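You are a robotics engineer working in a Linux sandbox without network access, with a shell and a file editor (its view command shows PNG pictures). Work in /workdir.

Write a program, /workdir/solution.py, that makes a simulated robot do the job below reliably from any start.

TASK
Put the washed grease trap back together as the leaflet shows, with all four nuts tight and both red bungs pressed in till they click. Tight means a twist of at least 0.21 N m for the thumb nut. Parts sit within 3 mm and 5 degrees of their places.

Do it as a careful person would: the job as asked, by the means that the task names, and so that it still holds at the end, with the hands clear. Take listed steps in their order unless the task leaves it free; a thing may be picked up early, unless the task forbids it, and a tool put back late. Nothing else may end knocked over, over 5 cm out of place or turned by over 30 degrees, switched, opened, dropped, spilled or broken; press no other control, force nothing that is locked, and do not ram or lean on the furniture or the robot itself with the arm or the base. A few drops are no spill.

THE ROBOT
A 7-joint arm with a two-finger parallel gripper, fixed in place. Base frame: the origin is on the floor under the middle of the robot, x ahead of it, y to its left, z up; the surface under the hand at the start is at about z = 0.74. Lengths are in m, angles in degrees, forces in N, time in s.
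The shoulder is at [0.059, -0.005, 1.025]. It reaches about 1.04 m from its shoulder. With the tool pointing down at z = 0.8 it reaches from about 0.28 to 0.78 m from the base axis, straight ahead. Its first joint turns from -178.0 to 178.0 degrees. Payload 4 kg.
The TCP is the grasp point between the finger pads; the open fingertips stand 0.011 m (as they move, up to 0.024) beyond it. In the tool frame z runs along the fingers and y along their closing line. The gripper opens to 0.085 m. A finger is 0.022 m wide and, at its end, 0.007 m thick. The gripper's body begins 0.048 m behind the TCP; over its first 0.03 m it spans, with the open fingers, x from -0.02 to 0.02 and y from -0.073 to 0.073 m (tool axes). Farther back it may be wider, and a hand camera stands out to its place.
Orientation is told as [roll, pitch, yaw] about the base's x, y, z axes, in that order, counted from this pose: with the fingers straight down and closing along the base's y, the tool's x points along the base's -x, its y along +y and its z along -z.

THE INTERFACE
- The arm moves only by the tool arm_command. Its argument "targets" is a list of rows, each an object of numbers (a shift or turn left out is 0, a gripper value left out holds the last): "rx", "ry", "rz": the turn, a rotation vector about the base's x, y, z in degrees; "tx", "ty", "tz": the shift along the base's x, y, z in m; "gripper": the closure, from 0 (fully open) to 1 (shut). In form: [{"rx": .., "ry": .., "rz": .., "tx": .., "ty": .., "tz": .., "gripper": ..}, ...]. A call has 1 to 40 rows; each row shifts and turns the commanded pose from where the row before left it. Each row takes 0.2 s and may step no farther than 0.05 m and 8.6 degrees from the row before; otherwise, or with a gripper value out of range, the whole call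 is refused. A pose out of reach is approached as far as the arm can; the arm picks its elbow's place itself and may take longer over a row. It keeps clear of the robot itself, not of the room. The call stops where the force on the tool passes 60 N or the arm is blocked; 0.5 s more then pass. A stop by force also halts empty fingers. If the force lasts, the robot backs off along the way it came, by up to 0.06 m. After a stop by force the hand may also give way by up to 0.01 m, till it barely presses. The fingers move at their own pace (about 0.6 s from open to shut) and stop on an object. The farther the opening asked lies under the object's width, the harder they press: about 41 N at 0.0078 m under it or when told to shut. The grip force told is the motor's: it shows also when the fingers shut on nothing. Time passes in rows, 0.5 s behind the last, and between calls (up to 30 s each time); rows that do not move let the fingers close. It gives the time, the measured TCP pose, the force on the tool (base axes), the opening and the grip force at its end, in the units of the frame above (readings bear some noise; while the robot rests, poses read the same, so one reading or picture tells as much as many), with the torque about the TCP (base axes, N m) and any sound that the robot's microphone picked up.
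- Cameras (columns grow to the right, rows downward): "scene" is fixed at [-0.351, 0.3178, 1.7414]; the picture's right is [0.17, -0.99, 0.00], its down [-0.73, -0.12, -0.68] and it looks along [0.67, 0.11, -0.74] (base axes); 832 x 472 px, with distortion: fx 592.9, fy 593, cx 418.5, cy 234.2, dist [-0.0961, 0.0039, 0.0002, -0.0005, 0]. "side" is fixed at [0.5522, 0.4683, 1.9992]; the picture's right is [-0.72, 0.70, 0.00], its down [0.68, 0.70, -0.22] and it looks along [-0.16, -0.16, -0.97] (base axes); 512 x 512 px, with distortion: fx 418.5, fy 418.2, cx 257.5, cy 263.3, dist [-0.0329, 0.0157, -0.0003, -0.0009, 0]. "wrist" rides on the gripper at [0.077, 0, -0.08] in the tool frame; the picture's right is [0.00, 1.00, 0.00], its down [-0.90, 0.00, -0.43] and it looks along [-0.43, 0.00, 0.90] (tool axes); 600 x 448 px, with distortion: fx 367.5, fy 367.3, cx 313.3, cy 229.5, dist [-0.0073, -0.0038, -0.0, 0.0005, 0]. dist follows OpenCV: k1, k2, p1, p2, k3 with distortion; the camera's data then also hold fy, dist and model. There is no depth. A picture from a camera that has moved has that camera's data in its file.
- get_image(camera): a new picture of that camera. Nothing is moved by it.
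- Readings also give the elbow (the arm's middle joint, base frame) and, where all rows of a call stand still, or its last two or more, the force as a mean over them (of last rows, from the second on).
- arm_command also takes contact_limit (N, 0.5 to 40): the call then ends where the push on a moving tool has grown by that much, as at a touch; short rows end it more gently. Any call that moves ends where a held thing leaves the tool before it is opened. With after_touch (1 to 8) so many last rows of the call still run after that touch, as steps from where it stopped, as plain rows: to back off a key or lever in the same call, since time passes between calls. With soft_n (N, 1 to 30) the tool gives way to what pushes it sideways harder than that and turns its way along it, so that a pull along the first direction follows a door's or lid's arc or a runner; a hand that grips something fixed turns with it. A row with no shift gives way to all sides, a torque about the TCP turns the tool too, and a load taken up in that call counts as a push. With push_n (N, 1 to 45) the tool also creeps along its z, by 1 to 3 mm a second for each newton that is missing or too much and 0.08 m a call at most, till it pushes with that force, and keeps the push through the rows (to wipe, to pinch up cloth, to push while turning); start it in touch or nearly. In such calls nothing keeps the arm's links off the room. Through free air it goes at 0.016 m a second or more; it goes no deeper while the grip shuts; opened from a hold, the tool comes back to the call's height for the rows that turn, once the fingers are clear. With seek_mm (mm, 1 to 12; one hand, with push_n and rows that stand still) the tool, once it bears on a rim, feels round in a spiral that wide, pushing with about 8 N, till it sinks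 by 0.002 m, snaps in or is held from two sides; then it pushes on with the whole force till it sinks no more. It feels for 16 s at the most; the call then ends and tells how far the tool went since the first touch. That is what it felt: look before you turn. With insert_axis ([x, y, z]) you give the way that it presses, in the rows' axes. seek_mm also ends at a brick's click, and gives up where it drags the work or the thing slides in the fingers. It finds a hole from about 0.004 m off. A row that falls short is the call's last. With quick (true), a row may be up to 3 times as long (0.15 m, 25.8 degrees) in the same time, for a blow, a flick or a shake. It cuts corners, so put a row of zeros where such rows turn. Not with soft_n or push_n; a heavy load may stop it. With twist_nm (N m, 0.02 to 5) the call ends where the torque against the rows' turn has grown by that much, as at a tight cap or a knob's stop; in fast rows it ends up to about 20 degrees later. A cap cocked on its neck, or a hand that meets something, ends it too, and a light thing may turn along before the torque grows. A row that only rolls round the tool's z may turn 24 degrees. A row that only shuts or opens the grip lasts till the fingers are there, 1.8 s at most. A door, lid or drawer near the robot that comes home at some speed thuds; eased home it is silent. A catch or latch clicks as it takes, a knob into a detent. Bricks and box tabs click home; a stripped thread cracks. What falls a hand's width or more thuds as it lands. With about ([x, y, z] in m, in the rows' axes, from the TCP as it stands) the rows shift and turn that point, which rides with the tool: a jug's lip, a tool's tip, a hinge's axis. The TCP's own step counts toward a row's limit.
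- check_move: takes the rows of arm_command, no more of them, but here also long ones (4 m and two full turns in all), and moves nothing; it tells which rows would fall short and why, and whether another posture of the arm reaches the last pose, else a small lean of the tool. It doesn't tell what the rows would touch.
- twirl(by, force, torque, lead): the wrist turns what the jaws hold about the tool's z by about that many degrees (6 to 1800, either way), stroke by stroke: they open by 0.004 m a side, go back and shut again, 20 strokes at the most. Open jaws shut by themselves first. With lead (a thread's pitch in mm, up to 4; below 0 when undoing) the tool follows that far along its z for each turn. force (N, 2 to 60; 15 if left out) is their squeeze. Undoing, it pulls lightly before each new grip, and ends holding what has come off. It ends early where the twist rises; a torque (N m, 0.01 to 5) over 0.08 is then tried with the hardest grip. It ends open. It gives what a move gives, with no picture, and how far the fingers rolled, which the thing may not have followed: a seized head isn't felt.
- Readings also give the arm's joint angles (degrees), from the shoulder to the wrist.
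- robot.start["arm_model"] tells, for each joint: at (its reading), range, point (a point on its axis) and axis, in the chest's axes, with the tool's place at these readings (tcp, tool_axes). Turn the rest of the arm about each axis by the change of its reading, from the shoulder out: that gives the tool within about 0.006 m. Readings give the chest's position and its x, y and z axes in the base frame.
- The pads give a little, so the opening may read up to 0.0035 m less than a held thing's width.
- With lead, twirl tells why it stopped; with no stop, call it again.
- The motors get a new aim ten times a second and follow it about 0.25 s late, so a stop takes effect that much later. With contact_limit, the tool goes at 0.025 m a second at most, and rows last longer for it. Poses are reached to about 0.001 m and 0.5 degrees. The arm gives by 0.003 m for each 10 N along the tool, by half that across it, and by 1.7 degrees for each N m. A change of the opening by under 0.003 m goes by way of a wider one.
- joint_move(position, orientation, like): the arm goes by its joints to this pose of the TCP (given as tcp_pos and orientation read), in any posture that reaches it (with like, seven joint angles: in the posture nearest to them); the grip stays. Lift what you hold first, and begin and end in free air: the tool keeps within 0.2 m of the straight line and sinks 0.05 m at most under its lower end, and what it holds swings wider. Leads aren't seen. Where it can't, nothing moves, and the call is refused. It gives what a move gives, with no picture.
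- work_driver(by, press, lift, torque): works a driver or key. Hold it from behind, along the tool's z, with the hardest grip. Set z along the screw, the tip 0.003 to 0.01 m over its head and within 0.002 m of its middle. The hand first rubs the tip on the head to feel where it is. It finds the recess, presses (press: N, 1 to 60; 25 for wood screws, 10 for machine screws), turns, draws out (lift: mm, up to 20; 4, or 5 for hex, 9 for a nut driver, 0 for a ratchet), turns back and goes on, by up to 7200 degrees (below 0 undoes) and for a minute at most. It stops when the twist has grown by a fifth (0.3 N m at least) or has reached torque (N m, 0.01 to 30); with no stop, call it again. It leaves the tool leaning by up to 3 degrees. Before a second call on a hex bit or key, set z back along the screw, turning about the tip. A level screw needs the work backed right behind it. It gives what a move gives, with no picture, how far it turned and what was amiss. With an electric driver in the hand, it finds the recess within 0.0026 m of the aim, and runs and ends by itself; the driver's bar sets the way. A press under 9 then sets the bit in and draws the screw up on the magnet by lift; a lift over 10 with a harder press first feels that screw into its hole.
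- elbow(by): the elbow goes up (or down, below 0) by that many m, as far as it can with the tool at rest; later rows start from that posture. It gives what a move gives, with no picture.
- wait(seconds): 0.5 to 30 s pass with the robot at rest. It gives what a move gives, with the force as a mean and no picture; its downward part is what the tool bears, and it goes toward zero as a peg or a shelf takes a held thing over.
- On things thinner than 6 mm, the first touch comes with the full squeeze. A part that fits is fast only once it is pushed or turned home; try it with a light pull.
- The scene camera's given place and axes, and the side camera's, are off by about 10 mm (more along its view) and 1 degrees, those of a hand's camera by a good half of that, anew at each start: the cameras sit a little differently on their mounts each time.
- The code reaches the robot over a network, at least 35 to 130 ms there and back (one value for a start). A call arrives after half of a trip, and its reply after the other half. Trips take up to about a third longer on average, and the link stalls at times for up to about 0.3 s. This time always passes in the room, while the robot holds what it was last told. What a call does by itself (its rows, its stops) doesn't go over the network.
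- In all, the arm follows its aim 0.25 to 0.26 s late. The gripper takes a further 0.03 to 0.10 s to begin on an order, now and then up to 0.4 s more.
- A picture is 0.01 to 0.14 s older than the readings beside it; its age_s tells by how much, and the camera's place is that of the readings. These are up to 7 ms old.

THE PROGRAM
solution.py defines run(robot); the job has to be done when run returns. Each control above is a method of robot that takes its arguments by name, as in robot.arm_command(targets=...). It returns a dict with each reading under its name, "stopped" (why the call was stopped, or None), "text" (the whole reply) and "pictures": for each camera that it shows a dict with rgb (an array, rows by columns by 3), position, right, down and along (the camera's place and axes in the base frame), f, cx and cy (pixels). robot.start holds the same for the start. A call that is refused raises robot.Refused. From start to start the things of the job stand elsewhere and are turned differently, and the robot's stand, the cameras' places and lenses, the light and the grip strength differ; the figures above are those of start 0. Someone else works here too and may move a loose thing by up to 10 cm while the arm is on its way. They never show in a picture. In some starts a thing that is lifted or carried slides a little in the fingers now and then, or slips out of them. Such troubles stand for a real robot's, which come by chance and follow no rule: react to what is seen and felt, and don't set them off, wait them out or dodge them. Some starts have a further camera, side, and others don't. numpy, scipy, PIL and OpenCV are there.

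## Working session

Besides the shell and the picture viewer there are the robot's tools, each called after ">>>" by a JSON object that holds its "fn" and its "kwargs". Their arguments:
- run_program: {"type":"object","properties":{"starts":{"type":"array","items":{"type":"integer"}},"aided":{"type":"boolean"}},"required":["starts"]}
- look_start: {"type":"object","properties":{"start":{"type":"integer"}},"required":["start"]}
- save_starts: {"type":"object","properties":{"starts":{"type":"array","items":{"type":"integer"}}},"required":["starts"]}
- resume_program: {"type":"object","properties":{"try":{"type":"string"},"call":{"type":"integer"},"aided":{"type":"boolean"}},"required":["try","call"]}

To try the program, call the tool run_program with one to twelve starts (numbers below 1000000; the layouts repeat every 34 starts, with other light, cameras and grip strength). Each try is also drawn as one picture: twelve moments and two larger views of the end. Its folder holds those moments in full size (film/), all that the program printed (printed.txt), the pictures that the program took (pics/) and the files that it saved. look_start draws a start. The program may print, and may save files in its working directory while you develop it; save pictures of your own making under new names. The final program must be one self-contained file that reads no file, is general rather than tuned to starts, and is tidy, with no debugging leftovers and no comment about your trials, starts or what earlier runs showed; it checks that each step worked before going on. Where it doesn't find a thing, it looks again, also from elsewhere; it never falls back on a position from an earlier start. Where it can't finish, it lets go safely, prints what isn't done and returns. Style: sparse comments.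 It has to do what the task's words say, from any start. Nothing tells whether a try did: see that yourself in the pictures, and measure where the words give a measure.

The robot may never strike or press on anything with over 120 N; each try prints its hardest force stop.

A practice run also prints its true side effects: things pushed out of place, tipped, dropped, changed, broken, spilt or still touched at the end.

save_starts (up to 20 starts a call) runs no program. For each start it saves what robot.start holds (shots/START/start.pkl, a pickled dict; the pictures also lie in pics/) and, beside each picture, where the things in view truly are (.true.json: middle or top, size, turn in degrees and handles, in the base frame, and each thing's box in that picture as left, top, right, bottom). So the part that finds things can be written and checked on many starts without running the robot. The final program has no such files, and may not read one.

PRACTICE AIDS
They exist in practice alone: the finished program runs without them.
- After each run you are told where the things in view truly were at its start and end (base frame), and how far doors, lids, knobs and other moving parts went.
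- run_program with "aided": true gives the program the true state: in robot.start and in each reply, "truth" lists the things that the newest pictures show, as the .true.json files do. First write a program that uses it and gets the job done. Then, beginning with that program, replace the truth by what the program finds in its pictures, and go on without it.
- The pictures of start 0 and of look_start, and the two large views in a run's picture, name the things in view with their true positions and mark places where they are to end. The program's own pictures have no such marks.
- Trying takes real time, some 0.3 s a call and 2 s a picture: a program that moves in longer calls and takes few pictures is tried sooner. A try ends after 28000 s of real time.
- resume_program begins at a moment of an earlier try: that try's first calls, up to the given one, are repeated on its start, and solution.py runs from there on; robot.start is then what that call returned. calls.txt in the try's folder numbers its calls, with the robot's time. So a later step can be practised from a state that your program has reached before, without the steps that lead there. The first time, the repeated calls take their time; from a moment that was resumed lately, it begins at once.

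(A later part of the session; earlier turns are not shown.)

>>> {"fn": "run_program", "kwargs": {"starts": [102,103,104,105,106,107,108,109,110,111,112,113]}}

```text
start 102: the program ran to its end; ended at 1651 s after 714 calls; force stops 0; side effects: none; picture: runs/036_start102/film.png
truly, at the start (base frame, m): grease trap tank middle [0.516, 0.389, 0.808], turned 129.0 degrees; strainer basket middle [0.585, 0.015, 0.794], turned 135.0 degrees; slotted black baffle middle [0.685, 0.145, 0.795], turned 45.0 degrees; blue weir baffle middle [0.652, 0.112, 0.795], turned 45.0 degrees; orange outlet baffle middle [0.719, 0.179, 0.795], turned 45.0 degrees; enzyme cartridge middle [0.518, 0.058, 0.788], turned -142.0 degrees; white standpipe middle [0.492, -0.056, 0.773], turned 73.0 degrees; grey trap bell middle [0.718, -0.169, 0.773], turned 116.0 degrees; grease trap lid middle [0.215, 0.685, 0.777], turned 140.0 degrees; nylon collar middle [0.44, 0.289, 0.744], turned 118.0 degrees; nylon collar middle [0.463, 0.206, 0.744], turned -54.0 degrees; nylon collar middle [0.448, 0.167, 0.748], turned -90.0 degrees; nylon collar middle [0.409, 0.03, 0.744], turned 65.0 degrees; thumb nut middle [0.199, 0.351, 0.747], turned 134.0 degrees; thumb nut middle [0.435, 0.097, 0.751], turned 171.0 degrees; thumb nut middle [0.318, 0.135, 0.747], turned -3.0 degrees
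truly, at the end (base frame, m): grease trap tank middle [0.516, 0.389, 0.808], turned 129.0 degrees; strainer basket middle [0.574, 0.321, 0.797], turned 129.0 degrees; slotted black baffle middle [0.545, 0.353, 0.798], turned 129.0 degrees; blue weir baffle middle [0.513, 0.391, 0.798], turned 129.0 degrees; orange outlet baffle middle [0.486, 0.428, 0.798], turned 129.0 degrees; enzyme cartridge middle [0.53, 0.372, 0.791], turned -108.0 degrees; white standpipe middle [0.46, 0.459, 0.78], turned 176.0 degrees; grey trap bell middle [0.459, 0.459, 0.812], turned -180.0 degrees; grease trap lid middle [0.517, 0.389, 0.878], turned 129.0 degrees; nylon collar middle [0.384, 0.465, 0.864], turned -138.0 degrees; nylon collar middle [0.47, 0.535, 0.864], turned -132.0 degrees; nylon collar middle [0.649, 0.312, 0.864], turned 39.0 degrees; nylon collar middle [0.563, 0.243, 0.864], turned 56.0 degrees; thumb nut middle [0.649, 0.312, 0.876], turned -91.0 degrees; thumb nut middle [0.563, 0.243, 0.876], turned -126.0 degrees; thumb nut middle [0.469, 0.535, 0.876], turned -10.0 degrees
The grease trap is back together.

start 103: the program ran to its end; ended at 1448 s after 681 calls; force stops 0; side effects: none; picture: runs/036_start103/film.png
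truly, at the start (base frame, m): grease trap tank middle [0.562, 0.001, 0.808], turned 67.0 degrees; strainer basket middle [0.415, -0.298, 0.794], turned -4.0 degrees; slotted black baffle middle [0.545, -0.303, 0.795], turned -4.0 degrees; blue weir baffle middle [0.498, -0.3, 0.795], turned -4.0 degrees; orange outlet baffle middle [0.593, -0.306, 0.795], turned -4.0 degrees; enzyme cartridge middle [0.473, -0.535, 0.784], turned 94.0 degrees; white standpipe middle [0.415, -0.43, 0.777], turned 71.0 degrees; grey trap bell middle [0.322, -0.321, 0.777], turned -60.0 degrees; grease trap lid middle [0.619, 0.363, 0.777], turned -166.0 degrees; nylon collar middle [0.379, -0.064, 0.748], turned -38.0 degrees; nylon collar middle [0.307, -0.113, 0.748], turned 52.0 degrees; nylon collar middle [0.332, 0.08, 0.748], turned 165.0 degrees; nylon collar middle [0.372, -0.014, 0.748], turned -127.0 degrees; thumb nut middle [0.271, -0.042, 0.747], turned 150.0 degrees; thumb nut middle [0.325, 0.038, 0.751], turned 13.0 degrees; thumb nut middle [0.282, 0.22, 0.747], turned -47.0 degrees
truly, at the end (base frame, m): grease trap tank middle [0.562, 0.001, 0.808], turned 67.0 degrees; strainer basket middle [0.528, -0.081, 0.797], turned 67.0 degrees; slotted black baffle middle [0.544, -0.041, 0.798], turned 67.0 degrees; blue weir baffle middle [0.564, 0.005, 0.798], turned 67.0 degrees; orange outlet baffle middle [0.581, 0.047, 0.798], turned 67.0 degrees; enzyme cartridge middle [0.554, -0.019, 0.791], turned 90.0 degrees; white standpipe middle [0.597, 0.083, 0.78], turned -172.0 degrees; grey trap bell middle [0.597, 0.083, 0.812], turned 47.0 degrees; grease trap lid middle [0.562, 0.002, 0.878], turned -113.0 degrees; nylon collar middle [0.669, 0.11, 0.864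], turned 124.0 degrees; nylon collar middle [0.456, -0.109, 0.864], turned 131.0 degrees; nylon collar middle [0.556, -0.153, 0.864], turned -150.0 degrees; thumb nut middle [0.455, -0.109, 0.876], turned 25.0 degrees; thumb nut middle [0.379, 0.113, 0.751], turned 37.0 degrees; thumb nut middle [0.556, -0.152, 0.876], turned 142.0 degrees; thumb nut middle [0.568, 0.154, 0.876], turned -148.0 degrees
Not done (nut: it is nowhere to be seen). Still to fit: nut, bung, bung.

start 104: the program ran to its end; ended at 1716 s after 991 calls; force stops 0; side effects: none; picture: runs/036_start104/film.png
truly, at the start (base frame, m): grease trap tank middle [0.498, 0.511, 0.808], turned 152.0 degrees; strainer basket middle [0.607, 0.078, 0.794], turned -43.0 degrees; slotted black baffle middle [0.65, 0.251, 0.795], turned 45.0 degrees; blue weir baffle middle [0.617, 0.218, 0.795], turned 45.0 degrees; orange outlet baffle middle [0.684, 0.285, 0.795], turned 45.0 degrees; enzyme cartridge middle [0.727, 0.384, 0.784], turned 109.0 degrees; white standpipe middle [0.482, 0.1, 0.777], turned -96.0 degrees; grey trap bell middle [0.895, 0.239, 0.773], turned -133.0 degrees; grease trap lid middle [0.176, 0.774, 0.777], turned -178.0 degrees; nylon collar middle [0.238, 0.441, 0.748], turned -31.0 degrees; nylon collar middle [0.375, 0.153, 0.744], turned -99.0 degrees; nylon collar middle [0.134, 0.397, 0.744], turned -62.0 degrees; nylon collar middle [0.197, 0.322, 0.744], turned 57.0 degrees; thumb nut middle [0.297, 0.36, 0.751], turned -112.0 degrees; thumb nut middle [0.331, 0.414, 0.751], turned 126.0 degrees; thumb nut middle [0.41, 0.335, 0.751], turned 20.0 degrees
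truly, at the end (base frame, m): grease trap tank middle [0.497, 0.511, 0.808], turned 152.0 degrees; strainer basket middle [0.577, 0.469, 0.797], turned -28.0 degrees; slotted black baffle middle [0.538, 0.489, 0.798], turned 152.0 degrees; blue weir baffle middle [0.494, 0.513, 0.798], turned 152.0 degrees; orange outlet baffle middle [0.454, 0.535, 0.798], turned 152.0 degrees; enzyme cartridge middle [0.515, 0.501, 0.791], turned 116.0 degrees; grey trap bell middle [0.418, 0.552, 0.812], turned -56.0 degrees; grease trap lid middle [0.497, 0.511, 0.878], turned 152.0 degrees; nylon collar middle [0.597, 0.394, 0.864], turned -35.0 degrees; nylon collar middle [0.345, 0.53, 0.864], turned -73.0 degrees; nylon collar middle [0.65, 0.491, 0.864], turned -154.0 degrees; nylon collar middle [0.397, 0.627, 0.864], turned 143.0 degrees; thumb nut middle [0.649, 0.492, 0.876], turned 161.0 degrees; thumb nut middle [0.397, 0.627, 0.876], turned -54.0 degrees; thumb nut middle [0.597, 0.395, 0.876], turned -89.0 degrees; thumb nut middle [0.345, 0.53, 0.876], turned 73.0 degrees
The grease trap is back together.

start 105: the program ran to its end; ended at 1604 s after 740 calls; force stops 0; side effects: none; picture: runs/036_start105/film.png
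truly, at the start (base frame, m): grease trap tank middle [0.474, 0.476, 0.808], turned -28.0 degrees; strainer basket middle [0.571, 0.053, 0.794], turned 89.0 degrees; slotted black baffle middle [0.615, 0.216, 0.795], turned 45.0 degrees; blue weir baffle middle [0.581, 0.182, 0.795], turned 45.0 degrees; orange outlet baffle middle [0.649, 0.25, 0.795], turned 45.0 degrees; enzyme cartridge middle [0.81, 0.225, 0.784], turned 169.0 degrees; white standpipe middle [0.435, 0.077, 0.777], turned 154.0 degrees; grey trap bell middle [0.734, -0.009, 0.773], turned 36.0 degrees; grease trap lid middle [0.065, 0.677, 0.776], turned 129.0 degrees; nylon collar middle [0.326, 0.113, 0.744], turned 82.0 degrees; nylon collar middle [0.109, 0.327, 0.744], turned 115.0 degrees; nylon collar middle [0.252, 0.439, 0.744], turned 150.0 degrees; nylon collar middle [0.156, 0.384, 0.748], turned 81.0 degrees; thumb nut middle [0.244, 0.204, 0.747], turned 106.0 degrees; thumb nut middle [0.269, 0.298, 0.751], turned -175.0 degrees; thumb nut middle [0.343, 0.258, 0.751], turned -45.0 degrees
truly, at the end (base frame, m): grease trap tank middle [0.474, 0.477, 0.808], turned -28.0 degrees; strainer basket middle [0.397, 0.52, 0.797], turned 152.0 degrees; slotted black baffle middle [0.434, 0.499, 0.798], turned 152.0 degrees; blue weir baffle middle [0.478, 0.475, 0.798], turned 152.0 degrees; orange outlet baffle middle [0.519, 0.454, 0.798], turned 152.0 degrees; enzyme cartridge middle [0.456, 0.486, 0.791], turned -174.0 degrees; white standpipe middle [0.554, 0.435, 0.78], turned 111.0 degrees; grey trap bell middle [0.554, 0.434, 0.812], turned 52.0 degrees; grease trap lid middle [0.474, 0.475, 0.878], turned 152.0 degrees; nylon collar middle [0.574, 0.361, 0.864], turned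 83.0 degrees; nylon collar middle [0.374, 0.592, 0.864], turned 121.0 degrees; nylon collar middle [0.322, 0.496, 0.864], turned 147.0 degrees; nylon collar middle [0.627, 0.457, 0.864], turned 160.0 degrees; thumb nut middle [0.574, 0.36, 0.876], turned -8.0 degrees; thumb nut middle [0.626, 0.457, 0.876], turned 146.0 degrees; thumb nut middle [0.322, 0.496, 0.876], turned -140.0 degrees
The grease trap is back together.

start 106: the program ran to its end; ended at 1766 s after 805 calls; force stops 0; side effects: none; picture: runs/036_start106/film.png
truly, at the start (base frame, m): grease trap tank middle [0.444, 0.492, 0.808], turned 72.0 degrees; strainer basket middle [0.489, 0.157, 0.794], turned 45.0 degrees; slotted black baffle middle [0.579, 0.251, 0.795], turned 45.0 degrees; blue weir baffle middle [0.546, 0.218, 0.795], turned 45.0 degrees; orange outlet baffle middle [0.613, 0.285, 0.795], turned 45.0 degrees; enzyme cartridge middle [0.702, 0.173, 0.788], turned 8.0 degrees; white standpipe middle [0.723, 0.093, 0.773], turned 92.0 degrees; grey trap bell middle [0.47, 0.054, 0.777], turned 130.0 degrees; grease trap lid middle [0.141, 0.703, 0.777], turned -14.0 degrees; nylon collar middle [0.212, 0.393, 0.748], turned -117.0 degrees; nylon collar middle [0.212, 0.499, 0.744], turned -44.0 degrees; nylon collar middle [0.183, 0.346, 0.748], turned -127.0 degrees; nylon collar middle [0.416, 0.017, 0.744], turned -50.0 degrees; thumb nut middle [0.31, 0.3, 0.751], turned 150.0 degrees; thumb nut middle [0.294, 0.151, 0.747], turned -60.0 degrees; thumb nut middle [0.099, 0.353, 0.747], turned 146.0 degrees
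truly, at the end (base frame, m): grease trap tank middle [0.444, 0.492, 0.808], turned 72.0 degrees; strainer basket middle [0.417, 0.408, 0.797], turned 72.0 degrees; slotted black baffle middle [0.429, 0.449, 0.798], turned 72.0 degrees; blue weir baffle middle [0.445, 0.496, 0.798], turned 72.0 degrees; orange outlet baffle middle [0.46, 0.54, 0.798], turned 72.0 degrees; enzyme cartridge middle [0.437, 0.472, 0.791], turned 15.0 degrees; white standpipe middle [0.472, 0.577, 0.78], turned 179.0 degrees; grey trap bell middle [0.472, 0.576, 0.812], turned 147.0 degrees; grease trap lid middle [0.444, 0.492, 0.878], turned -108.0 degrees; nylon collar middle [0.436, 0.645, 0.864], turned 150.0 degrees; nylon collar middle [0.452, 0.338, 0.864], turned -47.0 degrees; nylon collar middle [0.348, 0.373, 0.864], turned -121.0 degrees; nylon collar middle [0.541, 0.611, 0.864], turned 97.0 degrees; thumb nut middle [0.347, 0.373, 0.876], turned -33.0 degrees; thumb nut middle [0.452, 0.339, 0.876], turned -174.0 degrees; thumb nut middle [0.436, 0.645, 0.876], turned -135.0 degrees
The grease trap is back together.

start 107: the program ran to its end; ended at 1927 s after 1008 calls; force stops 0; side effects: none; picture: runs/036_start107/film.png
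truly, at the start (base frame, m): grease trap tank middle [0.504, 0.47, 0.808], turned -44.0 degrees; strainer basket middle [0.66, 0.15, 0.794], turned -128.0 degrees; slotted black baffle middle [0.721, 0.251, 0.795], turned 45.0 degrees; blue weir baffle middle [0.687, 0.218, 0.795], turned 45.0 degrees; orange outlet baffle middle [0.755, 0.285, 0.795], turned 45.0 degrees; enzyme cartridge middle [0.842, 0.197, 0.788], turned -148.0 degrees; white standpipe middle [0.891, 0.117, 0.773], turned -86.0 degrees; grey trap bell middle [0.721, -0.02, 0.773], turned -41.0 degrees; grease trap lid middle [0.154, 0.713, 0.776], turned -31.0 degrees; nylon collar middle [0.282, 0.395, 0.748], turned 160.0 degrees; nylon collar middle [0.497, 0.289, 0.748], turned -7.0 degrees; nylon collar middle [0.25, 0.432, 0.748], turned 139.0 degrees; nylon collar middle [0.383, 0.209, 0.744], turned 172.0 degrees; thumb nut middle [0.302, 0.455, 0.751], turned -157.0 degrees; thumb nut middle [0.444, 0.35, 0.751], turned -50.0 degrees; thumb nut middle [0.643, 0.508, 0.747], turned 24.0 degrees
truly, at the end (base frame, m): grease trap tank middle [0.492, 0.453, 0.808], turned -51.0 degrees; strainer basket middle [0.436, 0.523, 0.797], turned -51.0 degrees; slotted black baffle middle [0.464, 0.49, 0.798], turned 129.0 degrees; blue weir baffle middle [0.495, 0.45, 0.798], turned 129.0 degrees; orange outlet baffle middle [0.523, 0.413, 0.798], turned 129.0 degrees; enzyme cartridge middle [0.478, 0.469, 0.791], turned -154.0 degrees; white standpipe middle [0.548, 0.383, 0.78], turned -161.0 degrees; grey trap bell middle [0.548, 0.383, 0.812], turned -66.0 degrees; grease trap lid middle [0.492, 0.454, 0.878], turned -51.0 degrees; nylon collar middle [0.445, 0.599, 0.864], turned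 163.0 degrees; nylon collar middle [0.539, 0.308, 0.864], turned 87.0 degrees; nylon collar middle [0.624, 0.376, 0.864], turned 157.0 degrees; nylon collar middle [0.359, 0.53, 0.864], turned 170.0 degrees; thumb nut middle [0.624, 0.376, 0.876], turned 45.0 degrees; thumb nut middle [0.445, 0.599, 0.876], turned 177.0 degrees; thumb nut middle [0.643, 0.508, 0.747], turned 24.0 degrees
Not done (nut: the hand cannot get at it). Still to fit: nut, bung, bung.

start 108: the program ran to its end; ended at 1668 s after 810 calls; force stops 0; side effects: none; picture: runs/036_start108/film.png
truly, at the start (base frame, m): grease trap tank middle [0.41, 0.542, 0.808], turned -50.0 degrees; strainer basket middle [0.589, 0.194, 0.794], turned -44.0 degrees; slotted black baffle middle [0.615, 0.357, 0.795], turned 45.0 degrees; blue weir baffle middle [0.581, 0.324, 0.795], turned 45.0 degrees; orange outlet baffle middle [0.649, 0.391, 0.795], turned 45.0 degrees; enzyme cartridge middle [0.464, 0.243, 0.788], turned -164.0 degrees; white standpipe middle [0.834, 0.404, 0.773], turned 100.0 degrees; grey trap bell middle [0.681, 0.129, 0.773], turned -68.0 degrees; grease trap lid middle [0.075, 0.835, 0.777], turned -28.0 degrees; nylon collar middle [0.149, 0.445, 0.744], turned -46.0 degrees; nylon collar middle [0.282, 0.318, 0.744], turned -71.0 degrees; nylon collar middle [0.169, 0.493, 0.748], turned 35.0 degrees; nylon collar middle [0.381, 0.382, 0.748], turned 33.0 degrees; thumb nut middle [0.301, 0.455, 0.751], turned 110.0 degrees; thumb nut middle [0.197, 0.385, 0.747], turned -78.0 degrees; thumb nut middle [0.081, 0.505, 0.747], turned -25.0 degrees
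truly, at the end (base frame, m): grease trap tank middle [0.409, 0.542, 0.808], turned -50.0 degrees; strainer basket middle [0.352, 0.612, 0.797], turned -50.0 degrees; slotted black baffle middle [0.381, 0.577, 0.798], turned 130.0 degrees; blue weir baffle middle [0.412, 0.538, 0.798], turned 130.0 degrees; orange outlet baffle middle [0.442, 0.504, 0.798], turned 130.0 degrees; enzyme cartridge middle [0.396, 0.557, 0.791], turned -159.0 degrees; white standpipe middle [0.466, 0.473, 0.78], turned 25.0 degrees; grey trap bell middle [0.466, 0.474, 0.812], turned -84.0 degrees; grease trap lid middle [0.408, 0.542, 0.878], turned -50.0 degrees; nylon collar middle [0.36, 0.687, 0.864], turned -162.0 degrees; nylon collar middle [0.459, 0.397, 0.864], turned -41.0 degrees; nylon collar middle [0.275, 0.617, 0.864], turned 41.0 degrees; nylon collar middle [0.543, 0.468, 0.864], turned -68.0 degrees; thumb nut middle [0.36, 0.687, 0.876], turned 45.0 degrees; thumb nut middle [0.543, 0.467, 0.876], turned 178.0 degrees; thumb nut middle [0.276, 0.616, 0.876], turned 149.0 degrees
The grease trap is back together.

start 109: the program ran to its end; ended at 1955 s after 1171 calls; force stops 0; side effects: none; picture: runs/036_start109/film.png
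truly, at the start (base frame, m): grease trap tank middle [0.503, 0.442, 0.808], turned -37.0 degrees; strainer basket middle [0.569, 0.12, 0.794], turned 50.0 degrees; slotted black baffle middle [0.693, 0.23, 0.795], turned 45.0 degrees; blue weir baffle middle [0.66, 0.197, 0.795], turned 45.0 degrees; orange outlet baffle middle [0.727, 0.264, 0.795], turned 45.0 degrees; enzyme cartridge middle [0.869, 0.067, 0.784], turned 14.0 degrees; white standpipe middle [0.663, -0.1, 0.773], turned 111.0 degrees; grey trap bell middle [0.675, 0.03, 0.777], turned -92.0 degrees; grease trap lid middle [0.205, 0.703, 0.777], turned -72.0 degrees; nylon collar middle [0.392, 0.24, 0.748], turned -118.0 degrees; nylon collar middle [0.337, 0.36, 0.748], turned 18.0 degrees; nylon collar middle [0.304, 0.207, 0.744], turned -19.0 degrees; nylon collar middle [0.174, 0.395, 0.744], turned 139.0 degrees; thumb nut middle [0.366, 0.328, 0.751], turned -112.0 degrees; thumb nut middle [0.409, 0.162, 0.751], turned -138.0 degrees; thumb nut middle [0.414, 0.277, 0.751], turned 148.0 degrees
truly, at the end (base frame, m): grease trap tank middle [0.503, 0.441, 0.808], turned -37.0 degrees; strainer basket middle [0.432, 0.497, 0.797], turned 143.0 degrees; slotted black baffle middle [0.467, 0.469, 0.798], turned 143.0 degrees; blue weir baffle middle [0.507, 0.439, 0.798], turned -37.0 degrees; orange outlet baffle middle [0.543, 0.411, 0.798], turned 143.0 degrees; enzyme cartridge middle [0.486, 0.454, 0.791], turned 82.0 degrees; white standpipe middle [0.575, 0.387, 0.78], turned 78.0 degrees; grey trap bell middle [0.574, 0.388, 0.812], turned -127.0 degrees; grease trap lid middle [0.504, 0.441, 0.878], turned -37.0 degrees; nylon collar middle [0.356, 0.484, 0.864], turned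 -119.0 degrees; nylon collar middle [0.65, 0.398, 0.864], turned -1.0 degrees; nylon collar middle [0.584, 0.311, 0.864], turned -23.0 degrees; nylon collar middle [0.423, 0.571, 0.864], turned 95.0 degrees; thumb nut middle [0.584, 0.311, 0.876], turned 136.0 degrees; thumb nut middle [0.422, 0.571, 0.876], turned 127.0 degrees; thumb nut middle [0.356, 0.484, 0.876], turned 58.0 degrees
The grease trap is back together.

start 110: the program ran to its end; ended at 1708 s after 757 calls; force stops 0; side effects: none; picture: runs/036_start110/film.png
truly, at the start (base frame, m): grease trap tank middle [0.699, -0.037, 0.808], turned -103.0 degrees; strainer basket middle [0.557, -0.335, 0.794], turned 0.0 degrees; slotted black baffle middle [0.687, -0.332, 0.795], turned 0.0 degrees; blue weir baffle middle [0.64, -0.332, 0.795], turned 0.0 degrees; orange outlet baffle middle [0.735, -0.332, 0.795], turned 0.0 degrees; enzyme cartridge middle [0.557, -0.456, 0.788], turned -144.0 degrees; white standpipe middle [0.487, -0.354, 0.777], turned -125.0 degrees; grey trap bell middle [0.677, -0.546, 0.773], turned 83.0 degrees; grease trap lid middle [0.627, 0.4, 0.776], turned -20.0 degrees; nylon collar middle [0.407, -0.071, 0.744], turned 41.0 degrees; nylon collar middle [0.458, -0.11, 0.748], turned 28.0 degrees; nylon collar middle [0.534, 0.057, 0.748], turned 76.0 degrees; nylon collar middle [0.398, -0.277, 0.744], turned 28.0 degrees; thumb nut middle [0.526, 0.013, 0.751], turned -90.0 degrees; thumb nut middle [0.526, -0.047, 0.751], turned -90.0 degrees; thumb nut middle [0.41, -0.117, 0.747], turned -156.0 degrees
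truly, at the end (base frame, m): grease trap tank middle [0.699, -0.037, 0.808], turned -103.0 degrees; strainer basket middle [0.72, 0.05, 0.797], turned 77.0 degrees; slotted black baffle middle [0.71, 0.008, 0.798], turned 77.0 degrees; blue weir baffle middle [0.699, -0.041, 0.798], turned 77.0 degrees; orange outlet baffle middle [0.687, -0.085, 0.798], turned 77.0 degrees; enzyme cartridge middle [0.704, -0.016, 0.791], turned -127.0 degrees; white standpipe middle [0.679, -0.125, 0.78], turned -48.0 degrees; grey trap bell middle [0.679, -0.125, 0.812], turned 80.0 degrees; grease trap lid middle [0.699, -0.037, 0.878], turned 77.0 degrees; nylon collar middle [0.614, -0.164, 0.864], turned 44.0 degrees; nylon collar middle [0.784, 0.09, 0.864], turned 35.0 degrees; nylon collar middle [0.722, -0.189, 0.864], turned 46.0 degrees; nylon collar middle [0.678, 0.115, 0.864], turned 35.0 degrees; thumb nut middle [0.785, 0.09, 0.876], turned 151.0 degrees; thumb nut middle [0.614, -0.164, 0.876], turned 21.0 degrees; thumb nut middle [0.678, 0.115, 0.876], turned 109.0 degrees
The grease trap is back together.

start 111: the program ran to its end; ended at 1476 s after 708 calls; force stops 0; side effects: none; picture: runs/036_start111/film.png
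truly, at the start (base frame, m): grease trap tank middle [0.487, 0.419, 0.808], turned -50.0 degrees; strainer basket middle [0.577, 0.12, 0.794], turned -38.0 degrees; slotted black baffle middle [0.691, 0.223, 0.795], turned 45.0 degrees; blue weir baffle middle [0.658, 0.19, 0.795], turned 45.0 degrees; orange outlet baffle middle [0.725, 0.257, 0.795], turned 45.0 degrees; enzyme cartridge middle [0.796, -0.001, 0.784], turned -132.0 degrees; white standpipe middle [0.895, 0.114, 0.773], turned -172.0 degrees; grey trap bell middle [0.637, -0.009, 0.777], turned 45.0 degrees; grease trap lid middle [0.329, 0.755, 0.777], turned 42.0 degrees; nylon collar middle [0.222, 0.363, 0.748], turned 44.0 degrees; nylon collar middle [0.269, 0.421, 0.748], turned 7.0 degrees; nylon collar middle [0.39, 0.117, 0.744], turned -163.0 degrees; nylon collar middle [0.211, 0.293, 0.744], turned -40.0 degrees; thumb nut middle [0.312, 0.316, 0.751], turned -172.0 degrees; thumb nut middle [0.431, 0.248, 0.751], turned -22.0 degrees; thumb nut middle [0.171, 0.432, 0.747], turned -148.0 degrees
truly, at the end (base frame, m): grease trap tank middle [0.487, 0.419, 0.808], turned -50.0 degrees; strainer basket middle [0.431, 0.489, 0.797], turned -50.0 degrees; slotted black baffle middle [0.457, 0.454, 0.798], turned 130.0 degrees; blue weir baffle middle [0.491, 0.416, 0.798], turned 130.0 degrees; orange outlet baffle middle [0.519, 0.38, 0.798], turned 130.0 degrees; enzyme cartridge middle [0.473, 0.435, 0.791], turned -108.0 degrees; white standpipe middle [0.544, 0.35, 0.78], turned 133.0 degrees; grey trap bell middle [0.545, 0.35, 0.812], turned 10.0 degrees; grease trap lid middle [0.488, 0.419, 0.878], turned 130.0 degrees; nylon collar middle [0.621, 0.345, 0.864], turned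 -55.0 degrees; nylon collar middle [0.536, 0.273, 0.864], turned -68.0 degrees; nylon collar middle [0.353, 0.494, 0.864], turned -159.0 degrees; nylon collar middle [0.438, 0.563, 0.864], turned -45.0 degrees; thumb nut middle [0.621, 0.344, 0.876], turned 92.0 degrees; thumb nut middle [0.536, 0.274, 0.876], turned 103.0 degrees; thumb nut middle [0.353, 0.494, 0.876], turned 88.0 degrees
The grease trap is back together.

start 112: the program ran to its end; ended at 1966 s after 868 calls; force stops 0; side effects: none; picture: runs/036_start112/film.png
truly, at the start (base frame, m): grease trap tank middle [0.44, 0.578, 0.808], turned -62.0 degrees; strainer basket middle [0.468, 0.225, 0.794], turned 26.0 degrees; slotted black baffle middle [0.579, 0.322, 0.795], turned 45.0 degrees; blue weir baffle middle [0.546, 0.288, 0.795], turned 45.0 degrees; orange outlet baffle middle [0.613, 0.356, 0.795], turned 45.0 degrees; enzyme cartridge middle [0.67, 0.465, 0.784], turned 171.0 degrees; white standpipe middle [0.387, 0.186, 0.777], turned 131.0 degrees; grey trap bell middle [0.701, 0.149, 0.773], turned -149.0 degrees; grease trap lid middle [0.078, 0.836, 0.777], turned -158.0 degrees; nylon collar middle [0.267, 0.393, 0.748], turned 137.0 degrees; nylon collar middle [0.31, 0.41, 0.748], turned 79.0 degrees; nylon collar middle [0.154, 0.485, 0.748], turned -69.0 degrees; nylon collar middle [0.275, 0.245, 0.744], turned 0.0 degrees; thumb nut middle [0.215, 0.492, 0.751], turned 38.0 degrees; thumb nut middle [0.174, 0.341, 0.747], turned -107.0 degrees; thumb nut middle [0.257, 0.46, 0.751], turned 5.0 degrees
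truly, at the end (base frame, m): grease trap tank middle [0.44, 0.578, 0.808], turned -62.0 degrees; strainer basket middle [0.397, 0.657, 0.797], turned -62.0 degrees; slotted black baffle middle [0.42, 0.619, 0.798], turned 118.0 degrees; blue weir baffle middle [0.442, 0.575, 0.798], turned 118.0 degrees; orange outlet baffle middle [0.465, 0.534, 0.798], turned 118.0 degrees; enzyme cartridge middle [0.431, 0.597, 0.791], turned 174.0 degrees; white standpipe middle [0.483, 0.5, 0.78], turned -136.0 degrees; grey trap bell middle [0.483, 0.499, 0.812], turned -176.0 degrees; grease trap lid middle [0.442, 0.578, 0.878], turned 118.0 degrees; nylon collar middle [0.422, 0.731, 0.864], turned -170.0 degrees; nylon collar middle [0.459, 0.427, 0.864], turned 72.0 degrees; nylon collar middle [0.325, 0.679, 0.864], turned -56.0 degrees; nylon collar middle [0.556, 0.478, 0.864], turned 4.0 degrees; thumb nut middle [0.556, 0.478, 0.876], turned -108.0 degrees; thumb nut middle [0.325, 0.679, 0.876], turned -120.0 degrees; thumb nut middle [0.422, 0.73, 0.876], turned -75.0 degrees
The grease trap is back together.

start 113: the program ran to its end; ended at 1917 s after 801 calls; force stops 0; side effects: none; picture: runs/036_start113/film.png
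truly, at the start (base frame, m): grease trap tank middle [0.301, -0.435, 0.808], turned -135.0 degrees; strainer basket middle [0.016, -0.56, 0.794], turned -45.0 degrees; slotted black baffle middle [0.11, -0.65, 0.795], turned -45.0 degrees; blue weir baffle middle [0.077, -0.617, 0.795], turned -45.0 degrees; orange outlet baffle middle [0.144, -0.684, 0.795], turned -45.0 degrees; enzyme cartridge middle [-0.094, -0.726, 0.784], turned -28.0 degrees; white standpipe middle [0.282, -0.632, 0.773], turned -124.0 degrees; grey trap bell middle [-0.078, -0.541, 0.777], turned -40.0 degrees; grease trap lid middle [0.656, -0.162, 0.777], turned 134.0 degrees; nylon collar middle [0.153, -0.268, 0.748], turned -35.0 degrees; nylon collar middle [0.069, -0.403, 0.748], turned -51.0 degrees; nylon collar middle [0.235, -0.132, 0.744], turned 5.0 degrees; nylon collar middle [0.129, -0.235, 0.744], turned -163.0 degrees; thumb nut middle [0.212, -0.25, 0.751], turned 145.0 degrees; thumb nut middle [0.233, -0.313, 0.751], turned -91.0 degrees; thumb nut middle [0.35, -0.551, 0.747], turned 137.0 degrees
truly, at the end (base frame, m): grease trap tank middle [0.301, -0.435, 0.808], turned -135.0 degrees; strainer basket middle [0.364, -0.373, 0.797], turned 45.0 degrees; slotted black baffle middle [0.334, -0.403, 0.798], turned 45.0 degrees; blue weir baffle middle [0.298, -0.438, 0.798], turned 45.0 degrees; orange outlet baffle middle [0.266, -0.47, 0.798], turned 45.0 degrees; enzyme cartridge middle [0.315, -0.42, 0.791], turned -8.0 degrees; white standpipe middle [0.238, -0.498, 0.78], turned 177.0 degrees; grey trap bell middle [0.238, -0.498, 0.812], turned -101.0 degrees; grease trap lid middle [0.3, -0.435, 0.878], turned 45.0 degrees; nylon collar middle [0.239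, -0.575, 0.864], turned -110.0 degrees; nylon collar middle [0.363, -0.295, 0.864], turned 7.0 degrees; nylon collar middle [0.161, -0.497, 0.864], turned 5.0 degrees; nylon collar middle [0.44, -0.373, 0.864], turned -162.0 degrees; thumb nut middle [0.363, -0.295, 0.876], turned 74.0 degrees; thumb nut middle [0.161, -0.497, 0.876], turned 1.0 degrees; thumb nut middle [0.441, -0.372, 0.876], turned 54.0 degrees
The grease trap is back together.
```

```bash
cd /workdir; ls runs/036_start103; ls runs/036_start103/pics | grep png | wc -l; ls runs/036_start103/pics | grep png | tail -20; tail -30 runs/036_start103/calls.txt | cut -c1-200
```

```text
calls.txt
film
film.png
pics
printed.txt
solution.py
162
691_wrist.png
693_wrist.png
697_wrist.png
699_wrist.png
701_wrist.png
704_wrist.png
706_wrist.png
708_wrist.png
710_wrist.png
712_wrist.png
714_wrist.png
716_wrist.png
718_wrist.png
720_wrist.png
722_wrist.png
726_wrist.png
729_wrist.png
731_wrist.png
733_wrist.png
735_wrist.png
652 1360.6 s arm_command
653 1360.6 s get_image
654 1366.7 s arm_command
655 1366.7 s get_image
656 1372.5 s arm_command
657 1372.6 s get_image
658 1379.5 s arm_command
659 1379.5 s get_image
660 1384.0 s arm_command
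661 1384.1 s get_image
662 1390.8 s arm_command
663 1390.8 s get_image
664 1396.2 s arm_command
665 1396.3 s get_image
666 1404.3 s arm_command
667 1404.4 s get_image
668 1406.3 s elbow
669 1414.9 s arm_command
670 1416.3 s arm_command
671 1416.3 s get_image
672 1425.7 s arm_command
673 1425.8 s get_image
674 1430.1 s arm_command
675 1430.1 s get_image
676 1436.7 s arm_command
677 1436.8 s get_image
678 1441.4 s arm_command
679 1441.4 s get_image
680 1445.8 s elbow
681 1447.6 s arm_command
```

```bash
cd /workdir && cat src/e_scene.py
```

```text
# ---------------------------------------------------------------- what stands where

PARTS = {LID: 1, BASKET: 1, ORANGE: 1, BLUE: 1, BLACK: 1, BELL: 1, CARTRIDGE: 1, STANDPIPE: 1,
         BUNG: 2, NUT: 4, COLLAR: 4}
SIGHT = unit(np.array([-0.33, 0, 0.94]))
FAIR, SURE = 0.52, 0.62
REVERSIBLE = (STANDPIPE, COLLAR)


class Scene:
    def __init__(self, arm):
        self.arm = arm
        self.bench = self.tank = self.last_view = None
        self.fixtures, self.loose, self.mounted = [], [], []

    def things(self, *but):
        known = [self.tank, *self.fixtures, *self.loose, *self.mounted]
        return [thing for thing in known if thing and thing not in but]

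    def parts(self, shape):
        return [thing for thing in self.loose if thing.shape is shape]

    def screens(self):
        return [thing for thing in self.things() if thing.spans()[1].max() > TABLE + 0.08]

    def top(self):
        return next((thing for thing in self.mounted if thing.shape is LID), self.tank)

    def look(self):
        self.last_view = self.arm.look()
        return self.last_view

    # ------------------------------------------------------------ getting about

    def strain(self, poses, slack=0.0):
        """The arm's own strain at each pose, and that of bringing the forearm near the wall."""
        room = self.bench.distance(self.arm.wrist(poses) + self.arm.shoulder, TABLE + 0.1)
        return self.arm.strain(poses, slack) + np.where(room > 0.068, 8 * ramp(room, 0.14, 0.068), np.inf)

    def routes(self, goal):
        start = self.arm.aim
        yield [start, goal]
        for detour, rise in itertools.product((False, True), (0.03, 0.06, 0.1, 0.15, 0.2, 0.26, 0.33, 0.4)):
            level = min(start[2, 3], goal[2, 3]) + rise
            ends = [self.arm.drawn_in(raised(pose, max(0.0, level - pose[2, 3]))) for pose in (start, goal)]
            if detour:
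                hub = shift([*apply(self.bench.pose, X * 0.15)[:2], level])
                ends.insert(1, hub @ tool_axes(heading(hub[:3, 3] - self.arm.shoulder) + 180))
            yield [start, *ends, goal]

    def route(self, goal, gap):
        """The first way that keeps well clear of everything, or else the clearest that does not touch."""
        balls = np.vstack([hand_balls(gap), hand_balls(self.arm.gap), self.arm.load])
        best, most = None, 5 * MM
        for corners in self.routes(goal):
            path = [pose for a, b in zip(corners, corners[1:]) if not np.allclose(a, b)
                    for pose in (*self.arm.blend(a, b), b)] or [goal]
            easy = np.abs(self.arm.posture(np.array([self.arm.aim, *path]))[1] - 61) < 53
            if np.all(easy[1:] >= easy[:-1]):
                between = [shift((b[:3, 3] - a[:3, 3]) / 2) @ a for a, b in zip([self.arm.aim, *path], path)]
                room = clearance([self.arm.aim, *between, *path], balls, self.things())
                if room.min() >= min(0.016, room[0], room[-1]) - 2 * MM:
                    return path
                if room.min() > most:
                    best, most = path, room.min()
        return best

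    def travel(self, goal, gap=None):
        arm = self.arm
        arm.raise_elbow()
        for attempt in range(3):
            path = self.route(arm.leaned(goal), arm.gap if gap is None else gap)
            if path is None:
                raise Failed("there is no clear way")
            stop = arm.follow(path, gap, rest=2)
            if not stop:
                return
            if attempt or "force" not in stop:
                arm.unwind()
        raise Failed(f"the arm was stopped ({stop})")

    # ------------------------------------------------------------ choosing views

    def viewpoint(self, target, distance, yaw, tilt):
        mount = inverse(self.last_view.tool) @ self.last_view.pose
        return shift(target) @ tool_axes(yaw, tilt) @ shift(-SIGHT * distance - mount[:3, 3])

    def sightings(self, tool, points, screens):
        """Which points the camera would see from a tool pose, and from which directions."""
        view = self.last_view
        eye = (tool @ inverse(view.tool) @ view.pose)[:3, 3]
        seen = view.shows(apply(view.tool @ inverse(tool), points), ())
        for thing in screens:
            if seen.any():
                seen[seen] = ~thing.hides(points[seen], eye)
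        return seen * ramp(norm(eye - points), 0.75, 0.3) * unit(eye - points)[:, 2], unit(eye - points)

    def explore(self, points, views, distance=0.3):
        """Adds the view that shows most of the points that the views so far show poorly."""
        screens = self.screens()
        past = [self.sightings(view.tool, points, screens) for view in views]
        need = np.prod([np.ones(len(points))] + [1 - 0.75 * worth for worth, _ in past], axis=0)
        targets, left = [need @ points / need.sum()], need.copy()
        for _ in range(4 if np.ptp(points, axis=0).max() > 0.1 else 0):
            targets.append(points[left.argmax()])
            left *= ramp(norm(points - targets[-1]), 0.05, 0.2)
        poses = np.array([self.viewpoint(target, distance + back, yaw, tilt) for target in targets
                          for back, yaw, tilt in grid((0, 0.1), range(0, 360, 30), (-45, -25, -5, 15))])
        poses = poses[self.strain(poses) < 2.5]
        if len(poses):
            poses = poses[clearance(poses, np.vstack([hand_balls(WIDE), self.arm.load]), self.things()) > 0.02]

        def gain(pose):
            worth, sight = self.sightings(pose, points, screens)
            for old_worth, old_sight in past:
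                worth = worth * np.where(old_worth > 0, ramp(norm(sight - old_sight), -0.05, 0.35), 1)
            return worth @ need * (1 - norm(turn_between(self.arm.aim, pose)) / 600)

        for pose in sorted((pose for pose in poses if pose[2, 3] > TABLE + 0.15), key=gain, reverse=True)[:6]:
            try:
                self.travel(pose, None if len(self.arm.load) else WIDE)
            except Failed:
                continue
            views.append(self.look())
            return

    # ------------------------------------------------------------ the first survey

    def table_bearing(self):
        """Where the green trays lie, as seen from the shoulder."""
        view = View(self.arm.robot.start["pictures"]["scene"], Camera(), self.arm.pose, self.arm.gap)
        rgb = view.rgb + 4
        green = (rgb[..., 1] > 1.15 * np.maximum(rgb[..., 0], rgb[..., 2])) & (rgb[..., 1] > 45)
        rows, columns = np.nonzero(cv2.erode(green.astype(np.uint8), np.ones((3, 3))))
        rays = np.c_[columns, rows, np.ones(len(rows))] @ (view.pose[:3, :3] @ np.linalg.inv(view.lens)).T
        spots = view.pose[:3, 3] + rays * (TABLE - view.pose[2, 3]) / rays[:, 2:] - self.arm.shoulder
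        spots = spots[norm(spots) < 1.1]
        if len(spots) < 200:
            return heading(self.arm.pose[:3, 3] - self.arm.shoulder)
        return np.percentile(heading(spots.T), [3, 97]).mean()

    def overview(self, bearing):
        stops = [(-30, 60), (0, 60), (30, 60), (30, 300), (0, 300), (-30, 300)]
        self.arm.follow([raised(self.arm.aim, max(0.0, 1.15 - self.arm.aim[2, 3]))], WIDE)
        views = []
        for side, yaw in stops[::-1 if self.arm.reading["joint angles"][6] > 0 else 1]:
            self.travel(stand(*self.arm.shoulder[:2], 1.19, bearing + side) @ shift(X * 0.42) @ tool_axes(yaw))
            views.append(self.look())
        return views

    def circle_tank(self):
        target, views = apply(self.tank.pose, Z * RIM * MM), []
        stops = [(315, 10), (215, -40), (180, -45), (145, -40), (45, 10)]
        for yaw, tilt in stops[::1 if self.arm.reading["joint angles"][6] > 0 else -1]:
            yaw += heading(target - self.arm.shoulder)
            poses = [self.viewpoint(target, 0.33, yaw, tilt + more) for more in sorted(range(-24, 25, 4), key=abs)]
            pose = next((pose for pose in poses if self.arm.strain(pose) < 2.5), poses[0])
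            self.travel(self.arm.drawn_in(raised(pose, max(0.0, 1.05 - pose[2, 3]))), WIDE)
            views.append(self.look())
        return views

    def find_tank(self, sweep):
        tanks = [Thing(TANK, pose) for pose in sweep.best(TANK, 0, 3)]
        tanks = [tank for tank in tanks if colour_share(tank, sweep.views) > 0.3]
        if not tanks:
            raise Failed("the tank is not to be seen")
        return tanks[0]

    def gauge(self, views):
        """Settles the camera's seat, the tank's pose and which end of the tank is which."""
        camera, trials = self.arm.camera, []
        for slide in (0, -0.028, 0.028):
            camera.offset = np.eye(4)
            trials.append((*calibrate(Thing(TANK, self.tank.pose @ shift(X * slide)), views), camera.offset))
        self.tank, score, camera.offset = max(trials, key=second)
        for view in views:
            view.mask_fingers()
        ends = [support(Thing(FITTINGS, self.tank.pose @ turn(Z * yaw)), views, [self.tank]) for yaw in (0, 180)]
        log("gauge", score, ends, self.tank.place, camera.offset[:3, 3] / MM)  #DBG
        self.tank.pose = self.tank.pose @ turn(Z * 180 * np.argmax(ends))
        return score > 0.55 and max(ends) > 0.4

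    def find_leaflet(self, views):
        sweep, found = Sweep(views, self.bench.pose @ shift(X * 0.62), (0.2, 0.45), 2 * MM, 2), []
        for height in LEAFLET_RULES[1:]:
            rule = apply(LEAFLET_LEAN, X * height * MM)
            for pose in sweep.best(RULE, rule[2], 2, range(-30, 31)):
                face = Sweep(views, pose @ shift(-rule) @ LEAFLET_LEAN, (0.3, 0.4), 2 * MM, 2)
                found += face.find(LEAFLET, [0], [self.tank], 1, [0])
        log("leaflet", [score for _, score in found])  #DBG
        return [thing for thing, _ in sorted(found, key=second, reverse=True)[:1]]

    def find_trays(self, views):
        """Finds the three trays: the best candidates, one of each size, that do not overlap."""
        patches = [(self.bench.pose @ shift(X * 0.3), (0.36, 0.66))]
        patches += [(stand(*lid.place[:2], TABLE), (0.27, 0.27)) for lid in self.parts(LID)]
        sweeps = [Sweep(views, patch, half, 2 * MM, 2, self.things(self.bench)) for patch, half in patches]
        found = [[[], *([pair] for sweep in sweeps for pair in sweep.find(shape, [0], self.things(), 5))]
                 for shape in TRAYS]

        def worth(pairs):
            apart = all(norm(a.place - b.place) > 0.15 for (a, _), (b, _) in itertools.combinations(pairs, 2))
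            return apart * sum(score - 0.35 for _, score in pairs)

        for tray, score in max((sum(choice, []) for choice in itertools.product(*found)), key=worth):
            log("tray", TRAYS.index(tray.shape), tray.place, score)  #DBG
            self.fixtures.append(Thing(tray.shape, raised(tray.pose, self.tank.place[2] - tray.place[2])))

    def survey(self):
        bearing = self.arm.facing = self.table_bearing()
        views = self.overview(bearing)
        self.arm.camera.balance(views)
        for _ in range(3):
            for view in views:
                view.mask_fingers(25)
            sweep = Sweep(views, stand(0, 0, TABLE, bearing) @ shift(X * 0.5), (0.55, 0.85), 2.5 * MM, 2)
            benches = [fit(Thing(BENCH, pose), views, freedom(pose[:3, 3], (10, 10, 0), Z), reaches=(16, 10, 6))
                       for pose in sweep.best(BENCH, 0, 3, range(-25, 26))]
            if not benches:
                raise Failed("the table is not to be seen")
            self.bench, self.tank = benches[0][0], self.find_tank(sweep)
            self.fixtures = [self.bench]
            views += self.circle_tank()
            for view in views:
                view.mask_fingers(25)
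            if self.gauge(views):
                break
        else:
            raise Failed("the tank could not be measured")
        benches = [fit(bench, views, freedom(bench.place, (10, 10, 0), Z), [self.tank], (10, 5, 3))
                   for bench, _ in benches]
        self.bench.pose = max(benches, key=second)[0].pose
        log("bench", [score for _, score in benches], self.bench.place, heading(self.bench.pose[:, 0]))  #DBG
        self.arm.facing = heading(self.bench.pose[:, 0])
        self.fixtures += self.find_leaflet(views)
        self.take_stock(views)
        self.find_trays(views)

    # ------------------------------------------------------------ finding the parts

    def trays(self):
        return [thing for thing in self.fixtures if thing.shape in TRAYS]

    def floors(self):
        """What loose parts may lie on, and how high that is over the table."""
        inside = RIM + 3 if self.top().shape is LID else 7
        return [(self.top(), inside * MM), *((tray, 4 * MM) for tray in self.trays())]

    def floor_under(self, point):
        table = self.tank.place[2]
        return table + max([0] + [height for thing, height in self.floors() if table + height < point[2]
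                                  and thing.distance(np.r_[point[:2], table + height - 1.5 * MM]) < 0])

    def missing(self, shape):
        return PARTS[shape] - sum(thing.shape is shape for thing in self.loose + self.mounted)

    def table_cells(self):
        cells = apply(self.bench.pose, grid(np.arange(0.01, 0.62, 0.03), np.arange(-0.57, 0.58, 0.03), [0.012]))
        cells = cells[norm(cells - self.arm.shoulder) < 0.98]
        for thing in self.things(*self.trays()):
            cells = cells[thing.distance(cells) > 0.008]
        return cells

    def sweep(self, big, views, patch, half):
        return Sweep(views, patch, half, 2 * MM, 2) if big else Sweep(views, patch, half, screens=self.screens())

    def spot_parts(self, shapes, views, patch, half, least):
        """Notes the missing parts that the views show standing upright."""
        for big in (True, False):
            sweep = self.sweep(big, views, patch, half)
            for shape in (shape for shape in shapes if bool(shape.period) == big and self.missing(shape)):
                lifts = np.array((16, 10) if shape is LID else (4,) if big else (0, 4)) * MM
                for thing, score in sweep.find(shape, lifts, self.things(), self.missing(shape)):
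                    log("spot", shape.name, thing.middle, slant(thing.pose), score, thing)  #DBG
                    if score > least:
                        self.loose.append(thing)

    def take_stock(self, views):
        """Looks over the whole table, into ever more corners, until no part is missing."""
        cells = self.table_cells()
        for _ in range(12):
            self.spot_parts(PARTS, views, self.bench.pose @ shift(X * 0.32), (0.38, 0.66), FAIR)
            if not any(map(self.missing, PARTS)):
                return
            self.explore(cells, views)

    def likeliest(self, shape, poses, views, perches):
        """The best supported part among rough poses, favouring those that rest on a floor or a perch."""
        def footing(thing):
            floors = [perch[2] for perch in perches if norm(perch - thing.place) < 0.01]
            gap = np.abs(np.subtract([self.floor_under(thing.middle), *floors], thing.bottom)).min()
            return 1.0 if shape.period else 0.75 + 0.25 * ramp(gap, 3.5 * MM, 1.3 * MM)

        thing, score = (sift(shape, poses, views, self.things(), footing) + [(None, 0.0)])[0]
        if thing and shape in REVERSIBLE and slant(thing.pose) > 90:
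            thing.pose = thing.pose @ reversal(shape)
        log("likeliest", shape.name, len(views), score, *((thing.middle, slant(thing.pose), thing) if thing else ()))  #DBG
        return thing, score

    def examine(self, shape, spot, views, hunches, perches):
        """The round part that lies anyhow near a spot, as seen closely and from more sides while in doubt."""
        spot = np.r_[spot[:2], self.floor_under(spot)]
        points = spot + (circle(6) + Z) * shape.extent / 2
        views = [view for view in views if norm(view.pose[:3, 3] - spot) < 0.36
                 and view.shows(points, self.screens()).mean() > 0.8][-3:]
        for count, least in enumerate((SURE, FAIR, 0.38)):
            for _ in range(max(2 - len(views), min(count, 1))):
                self.explore(points, views, 0.2 + shape.extent / 2)
            if len(views) < 2:
                break
            poses = [*hunches, *tumbles(shape, views, spot, self.things())]
            thing, score = self.likeliest(shape, poses, views, perches)
            if score > least:
                return thing
            if score < 0.3:
                break
            hunches = [thing.pose]
        return None

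    def suspects(self, shape, views, patch, half):
        """Spots on the table or the fitted lid where something unknown lies, the plainest first."""
        sweep, spots = Sweep(views, patch, half, 3 * MM, screens=self.things()), []
        for height in (0, RIM * MM)[:1 + (self.top().shape is LID)]:
            spots += [(spot, weight) for spot, weight in sweep.strays(shape, height + 9 * MM)
                      if weight > 0.45 and spot[2] - self.floor_under(spot) < 0.02
                      and self.bench.distance(np.r_[spot[:2], TABLE - 0.02]) < 0]
        return [spot for spot, _ in sorted(spots, key=second, reverse=True)]

    def search(self, shape, cells, rounds, hunches=(), perches=()):
        """Looks over the cells from ever new sides; true once one more part of the shape is found."""
        local = apply(inverse(self.bench.pose), cells) * (1, 1, 0)
        patch, half = self.bench.pose @ shift((local.min(0) + local.max(0)) / 2), np.ptp(local, axis=0)[:2] / 2 + 0.2
        lifts = {0, *(height for _, height in self.floors()), *(perch[2] - TABLE for perch in perches)}
        views, tried = [], []
        for count in range(rounds):
            for _ in range(2):
                self.explore(cells, views, 0.25 + shape.extent / 2)
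            if not views:
                break
            self.review(views)
            self.spot_parts([other for other in PARTS if other is not shape], views, patch, half, SURE)
            sweep = self.sweep(shape.period, views, patch, half - 0.15 + shape.extent)
            poses = itertools.chain(hunches, *(sweep.best(shape, lift, 7) for lift in lifts))
            thing, score = self.likeliest(shape, poses, views, perches)
            if shape.period and score > (FAIR if count else SURE):
                self.loose.append(thing)
                return True
            spots = [] if shape.period else [(spot, []) for spot in self.suspects(shape, views, patch, half)]
            if not shape.period and score > 0.4:
                spots.insert(0, (thing.middle, [thing.pose]))
            for spot, poses in spots:
                if len(tried) < 3 * (count + 1) and all(norm(spot - old) > shape.extent / 2 + 0.01 for old in tried):
                    tried.append(spot)
                    log("examine", spot)  #DBG
                    thing = self.examine(shape, spot, views, poses, perches)
                    if thing:
                        self.loose.append(thing)
                        return True
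        return False

    def find_again(self, thing, perches=()):
        """Forgets where a part was and looks for it near by."""
        log("find again", thing.shape.name)  #DBG
        self.loose = [other for other in self.loose if other is not thing]
        cells = thing.middle + np.vstack([circle(3) * 0.01, circle(8) * 0.04, circle(8) * 0.1, circle(8) * 0.15])
        cells[:, 2] = [self.floor_under(cell + Z) + 0.015 for cell in cells]
        self.search(thing.shape, cells, 3, [thing.pose], perches)

    def track_trays(self, views, reaches):
        for tray in self.trays():
            others = self.things(tray)
            seen, score = fit(tray, views, freedom(tray.place, (3, 3, 0), Z), others, reaches)
            if score > max(0.5, support(tray, views, others) + 0.03):
                log("tray moved", (seen.place - tray.place) / MM, score)  #DBG
                tray.pose = seen.pose

    def review(self, views):
        """Brings the trays and the small loose parts up to date, forgetting those that are plainly gone."""
        for reaches in ((40, 24, 12, 6, 3), (8, 4, 3)):
            self.track_trays(views, reaches)
        for thing in list(self.loose):
            near = [view for view in views if norm(view.pose[:3, 3] - thing.middle) < 0.45]
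            if not thing.shape.period and len(sights_of(thing, near, self.things(thing))) > 1:
                seen, score = fit(thing, near, freedom(thing.place, (3, 3, 0)), self.things(thing), (8, 4))
                thing.pose = seen.pose
                if score < 0.33:
                    log("NOTE gone", thing.shape.name, thing.place, score)  #DBG
                    self.loose.remove(thing)

    def refine(self, thing, views):
        """The thing as the views show it, standing on what is under it, or None if it is no longer there."""
        others, level = self.things(thing), np.delete(leeway(thing), 2, axis=1)
        seen, _ = fit(thing, views, leeway(thing) if thing.shape.period else level, others, (8, 4))
        drop = seen.bottom - self.floor_under(seen.middle)
        if thing.shape is not LID and abs(drop) < 3 * MM:
            seen, _ = fit(Thing(seen.shape, raised(seen.pose, -drop)), views, level, others)
        score = support(seen, views[-1:], others) * (0.4 + 0.6 * colour_share(seen, views, others, 0.8))
        log("refine", thing.shape.name, (seen.place - thing.place) / MM, slant(seen.pose), score, seen)  #DBG
        return seen if score > (0.4 if len(views) == 1 and slant(seen.pose) < 20 else 0.3) else None

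    def confirm(self, thing, views, needed=1):
        """Whether a part sits at its pose, as judged from at least so many views."""
        for _ in range(4):
            seen, score = fit(thing, views, leeway(thing, 0.4), self.things())
            score *= 0.4 + 0.6 * colour_share(seen, views, self.things(), 0.8)
            log("CHECK", thing.shape.name, (seen.place - thing.place) / MM, slant(seen.pose), score, seen)  #DBG
            in_place = norm(seen.place - thing.place) < 2.8 * MM and slant(seen.pose) < 4
            if len(views) >= needed and score > 0.4 and in_place:
                return True
            self.explore(apply(thing.pose, thing.shape.edges[::4, :3]), views, 0.2 + thing.shape.extent)
        return False

    def move_tank(self, change):
        for thing in (self.tank, *self.mounted):
            thing.pose = change @ thing.pose

    def track_tank(self, views, screens=(), reaches=(8, 4, 3)):
        """Follows the tank if the views show that it has shifted; false if they do not show it where it was."""
        top = self.top()
        others = [*self.things(top), *screens]
        seen, score = fit(top, views, freedom(top.place, (2, 2, 0), (0, 0, 0.7)), others, reaches)
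        change = seen.pose @ inverse(top.pose)
        studs = apply(self.tank.pose, np.c_[STUDS, np.zeros(4)] * MM)
        moved = norm(apply(change, studs) - studs).max()
        log("track", (seen.place - top.place)[:2] / MM, moved / MM, score, support(top, views, others))  #DBG
        if score > 0.45 and moved > 1.3 * MM and score > support(top, views, others) + 0.04:
            self.move_tank(change)
        return score > 0.45

    def find_tank_again(self):
        top, views = self.top(), []
        rim = apply(self.tank.pose, grid((-0.2, 0, 0.2), (-0.1, 0.1), [RIM * MM]))
        for count in range(6):
            self.explore(rim, views, 0.33)
            if count and views:
                sweep = Sweep(views, top.pose, (0.33, 0.3), 2 * MM, 2)
                fits = [fit(Thing(top.shape, pose), views, freedom(pose[:3, 3], (4, 4, 0), 2 * Z), (), (8, 4, 3))
                        for pose in [top.pose, *sweep.best(top.shape, 0, 3, range(-60, 61, 2))]]
                seen, score = max(fits, key=second)
                log("tank again", (seen.place - top.place) / MM, [pair[1] for pair in fits])  #DBG
                if score > 0.64 - 0.04 * count:
                    return self.move_tank(seen.pose @ inverse(top.pose))
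        raise Failed("the tank is not to be seen")
```

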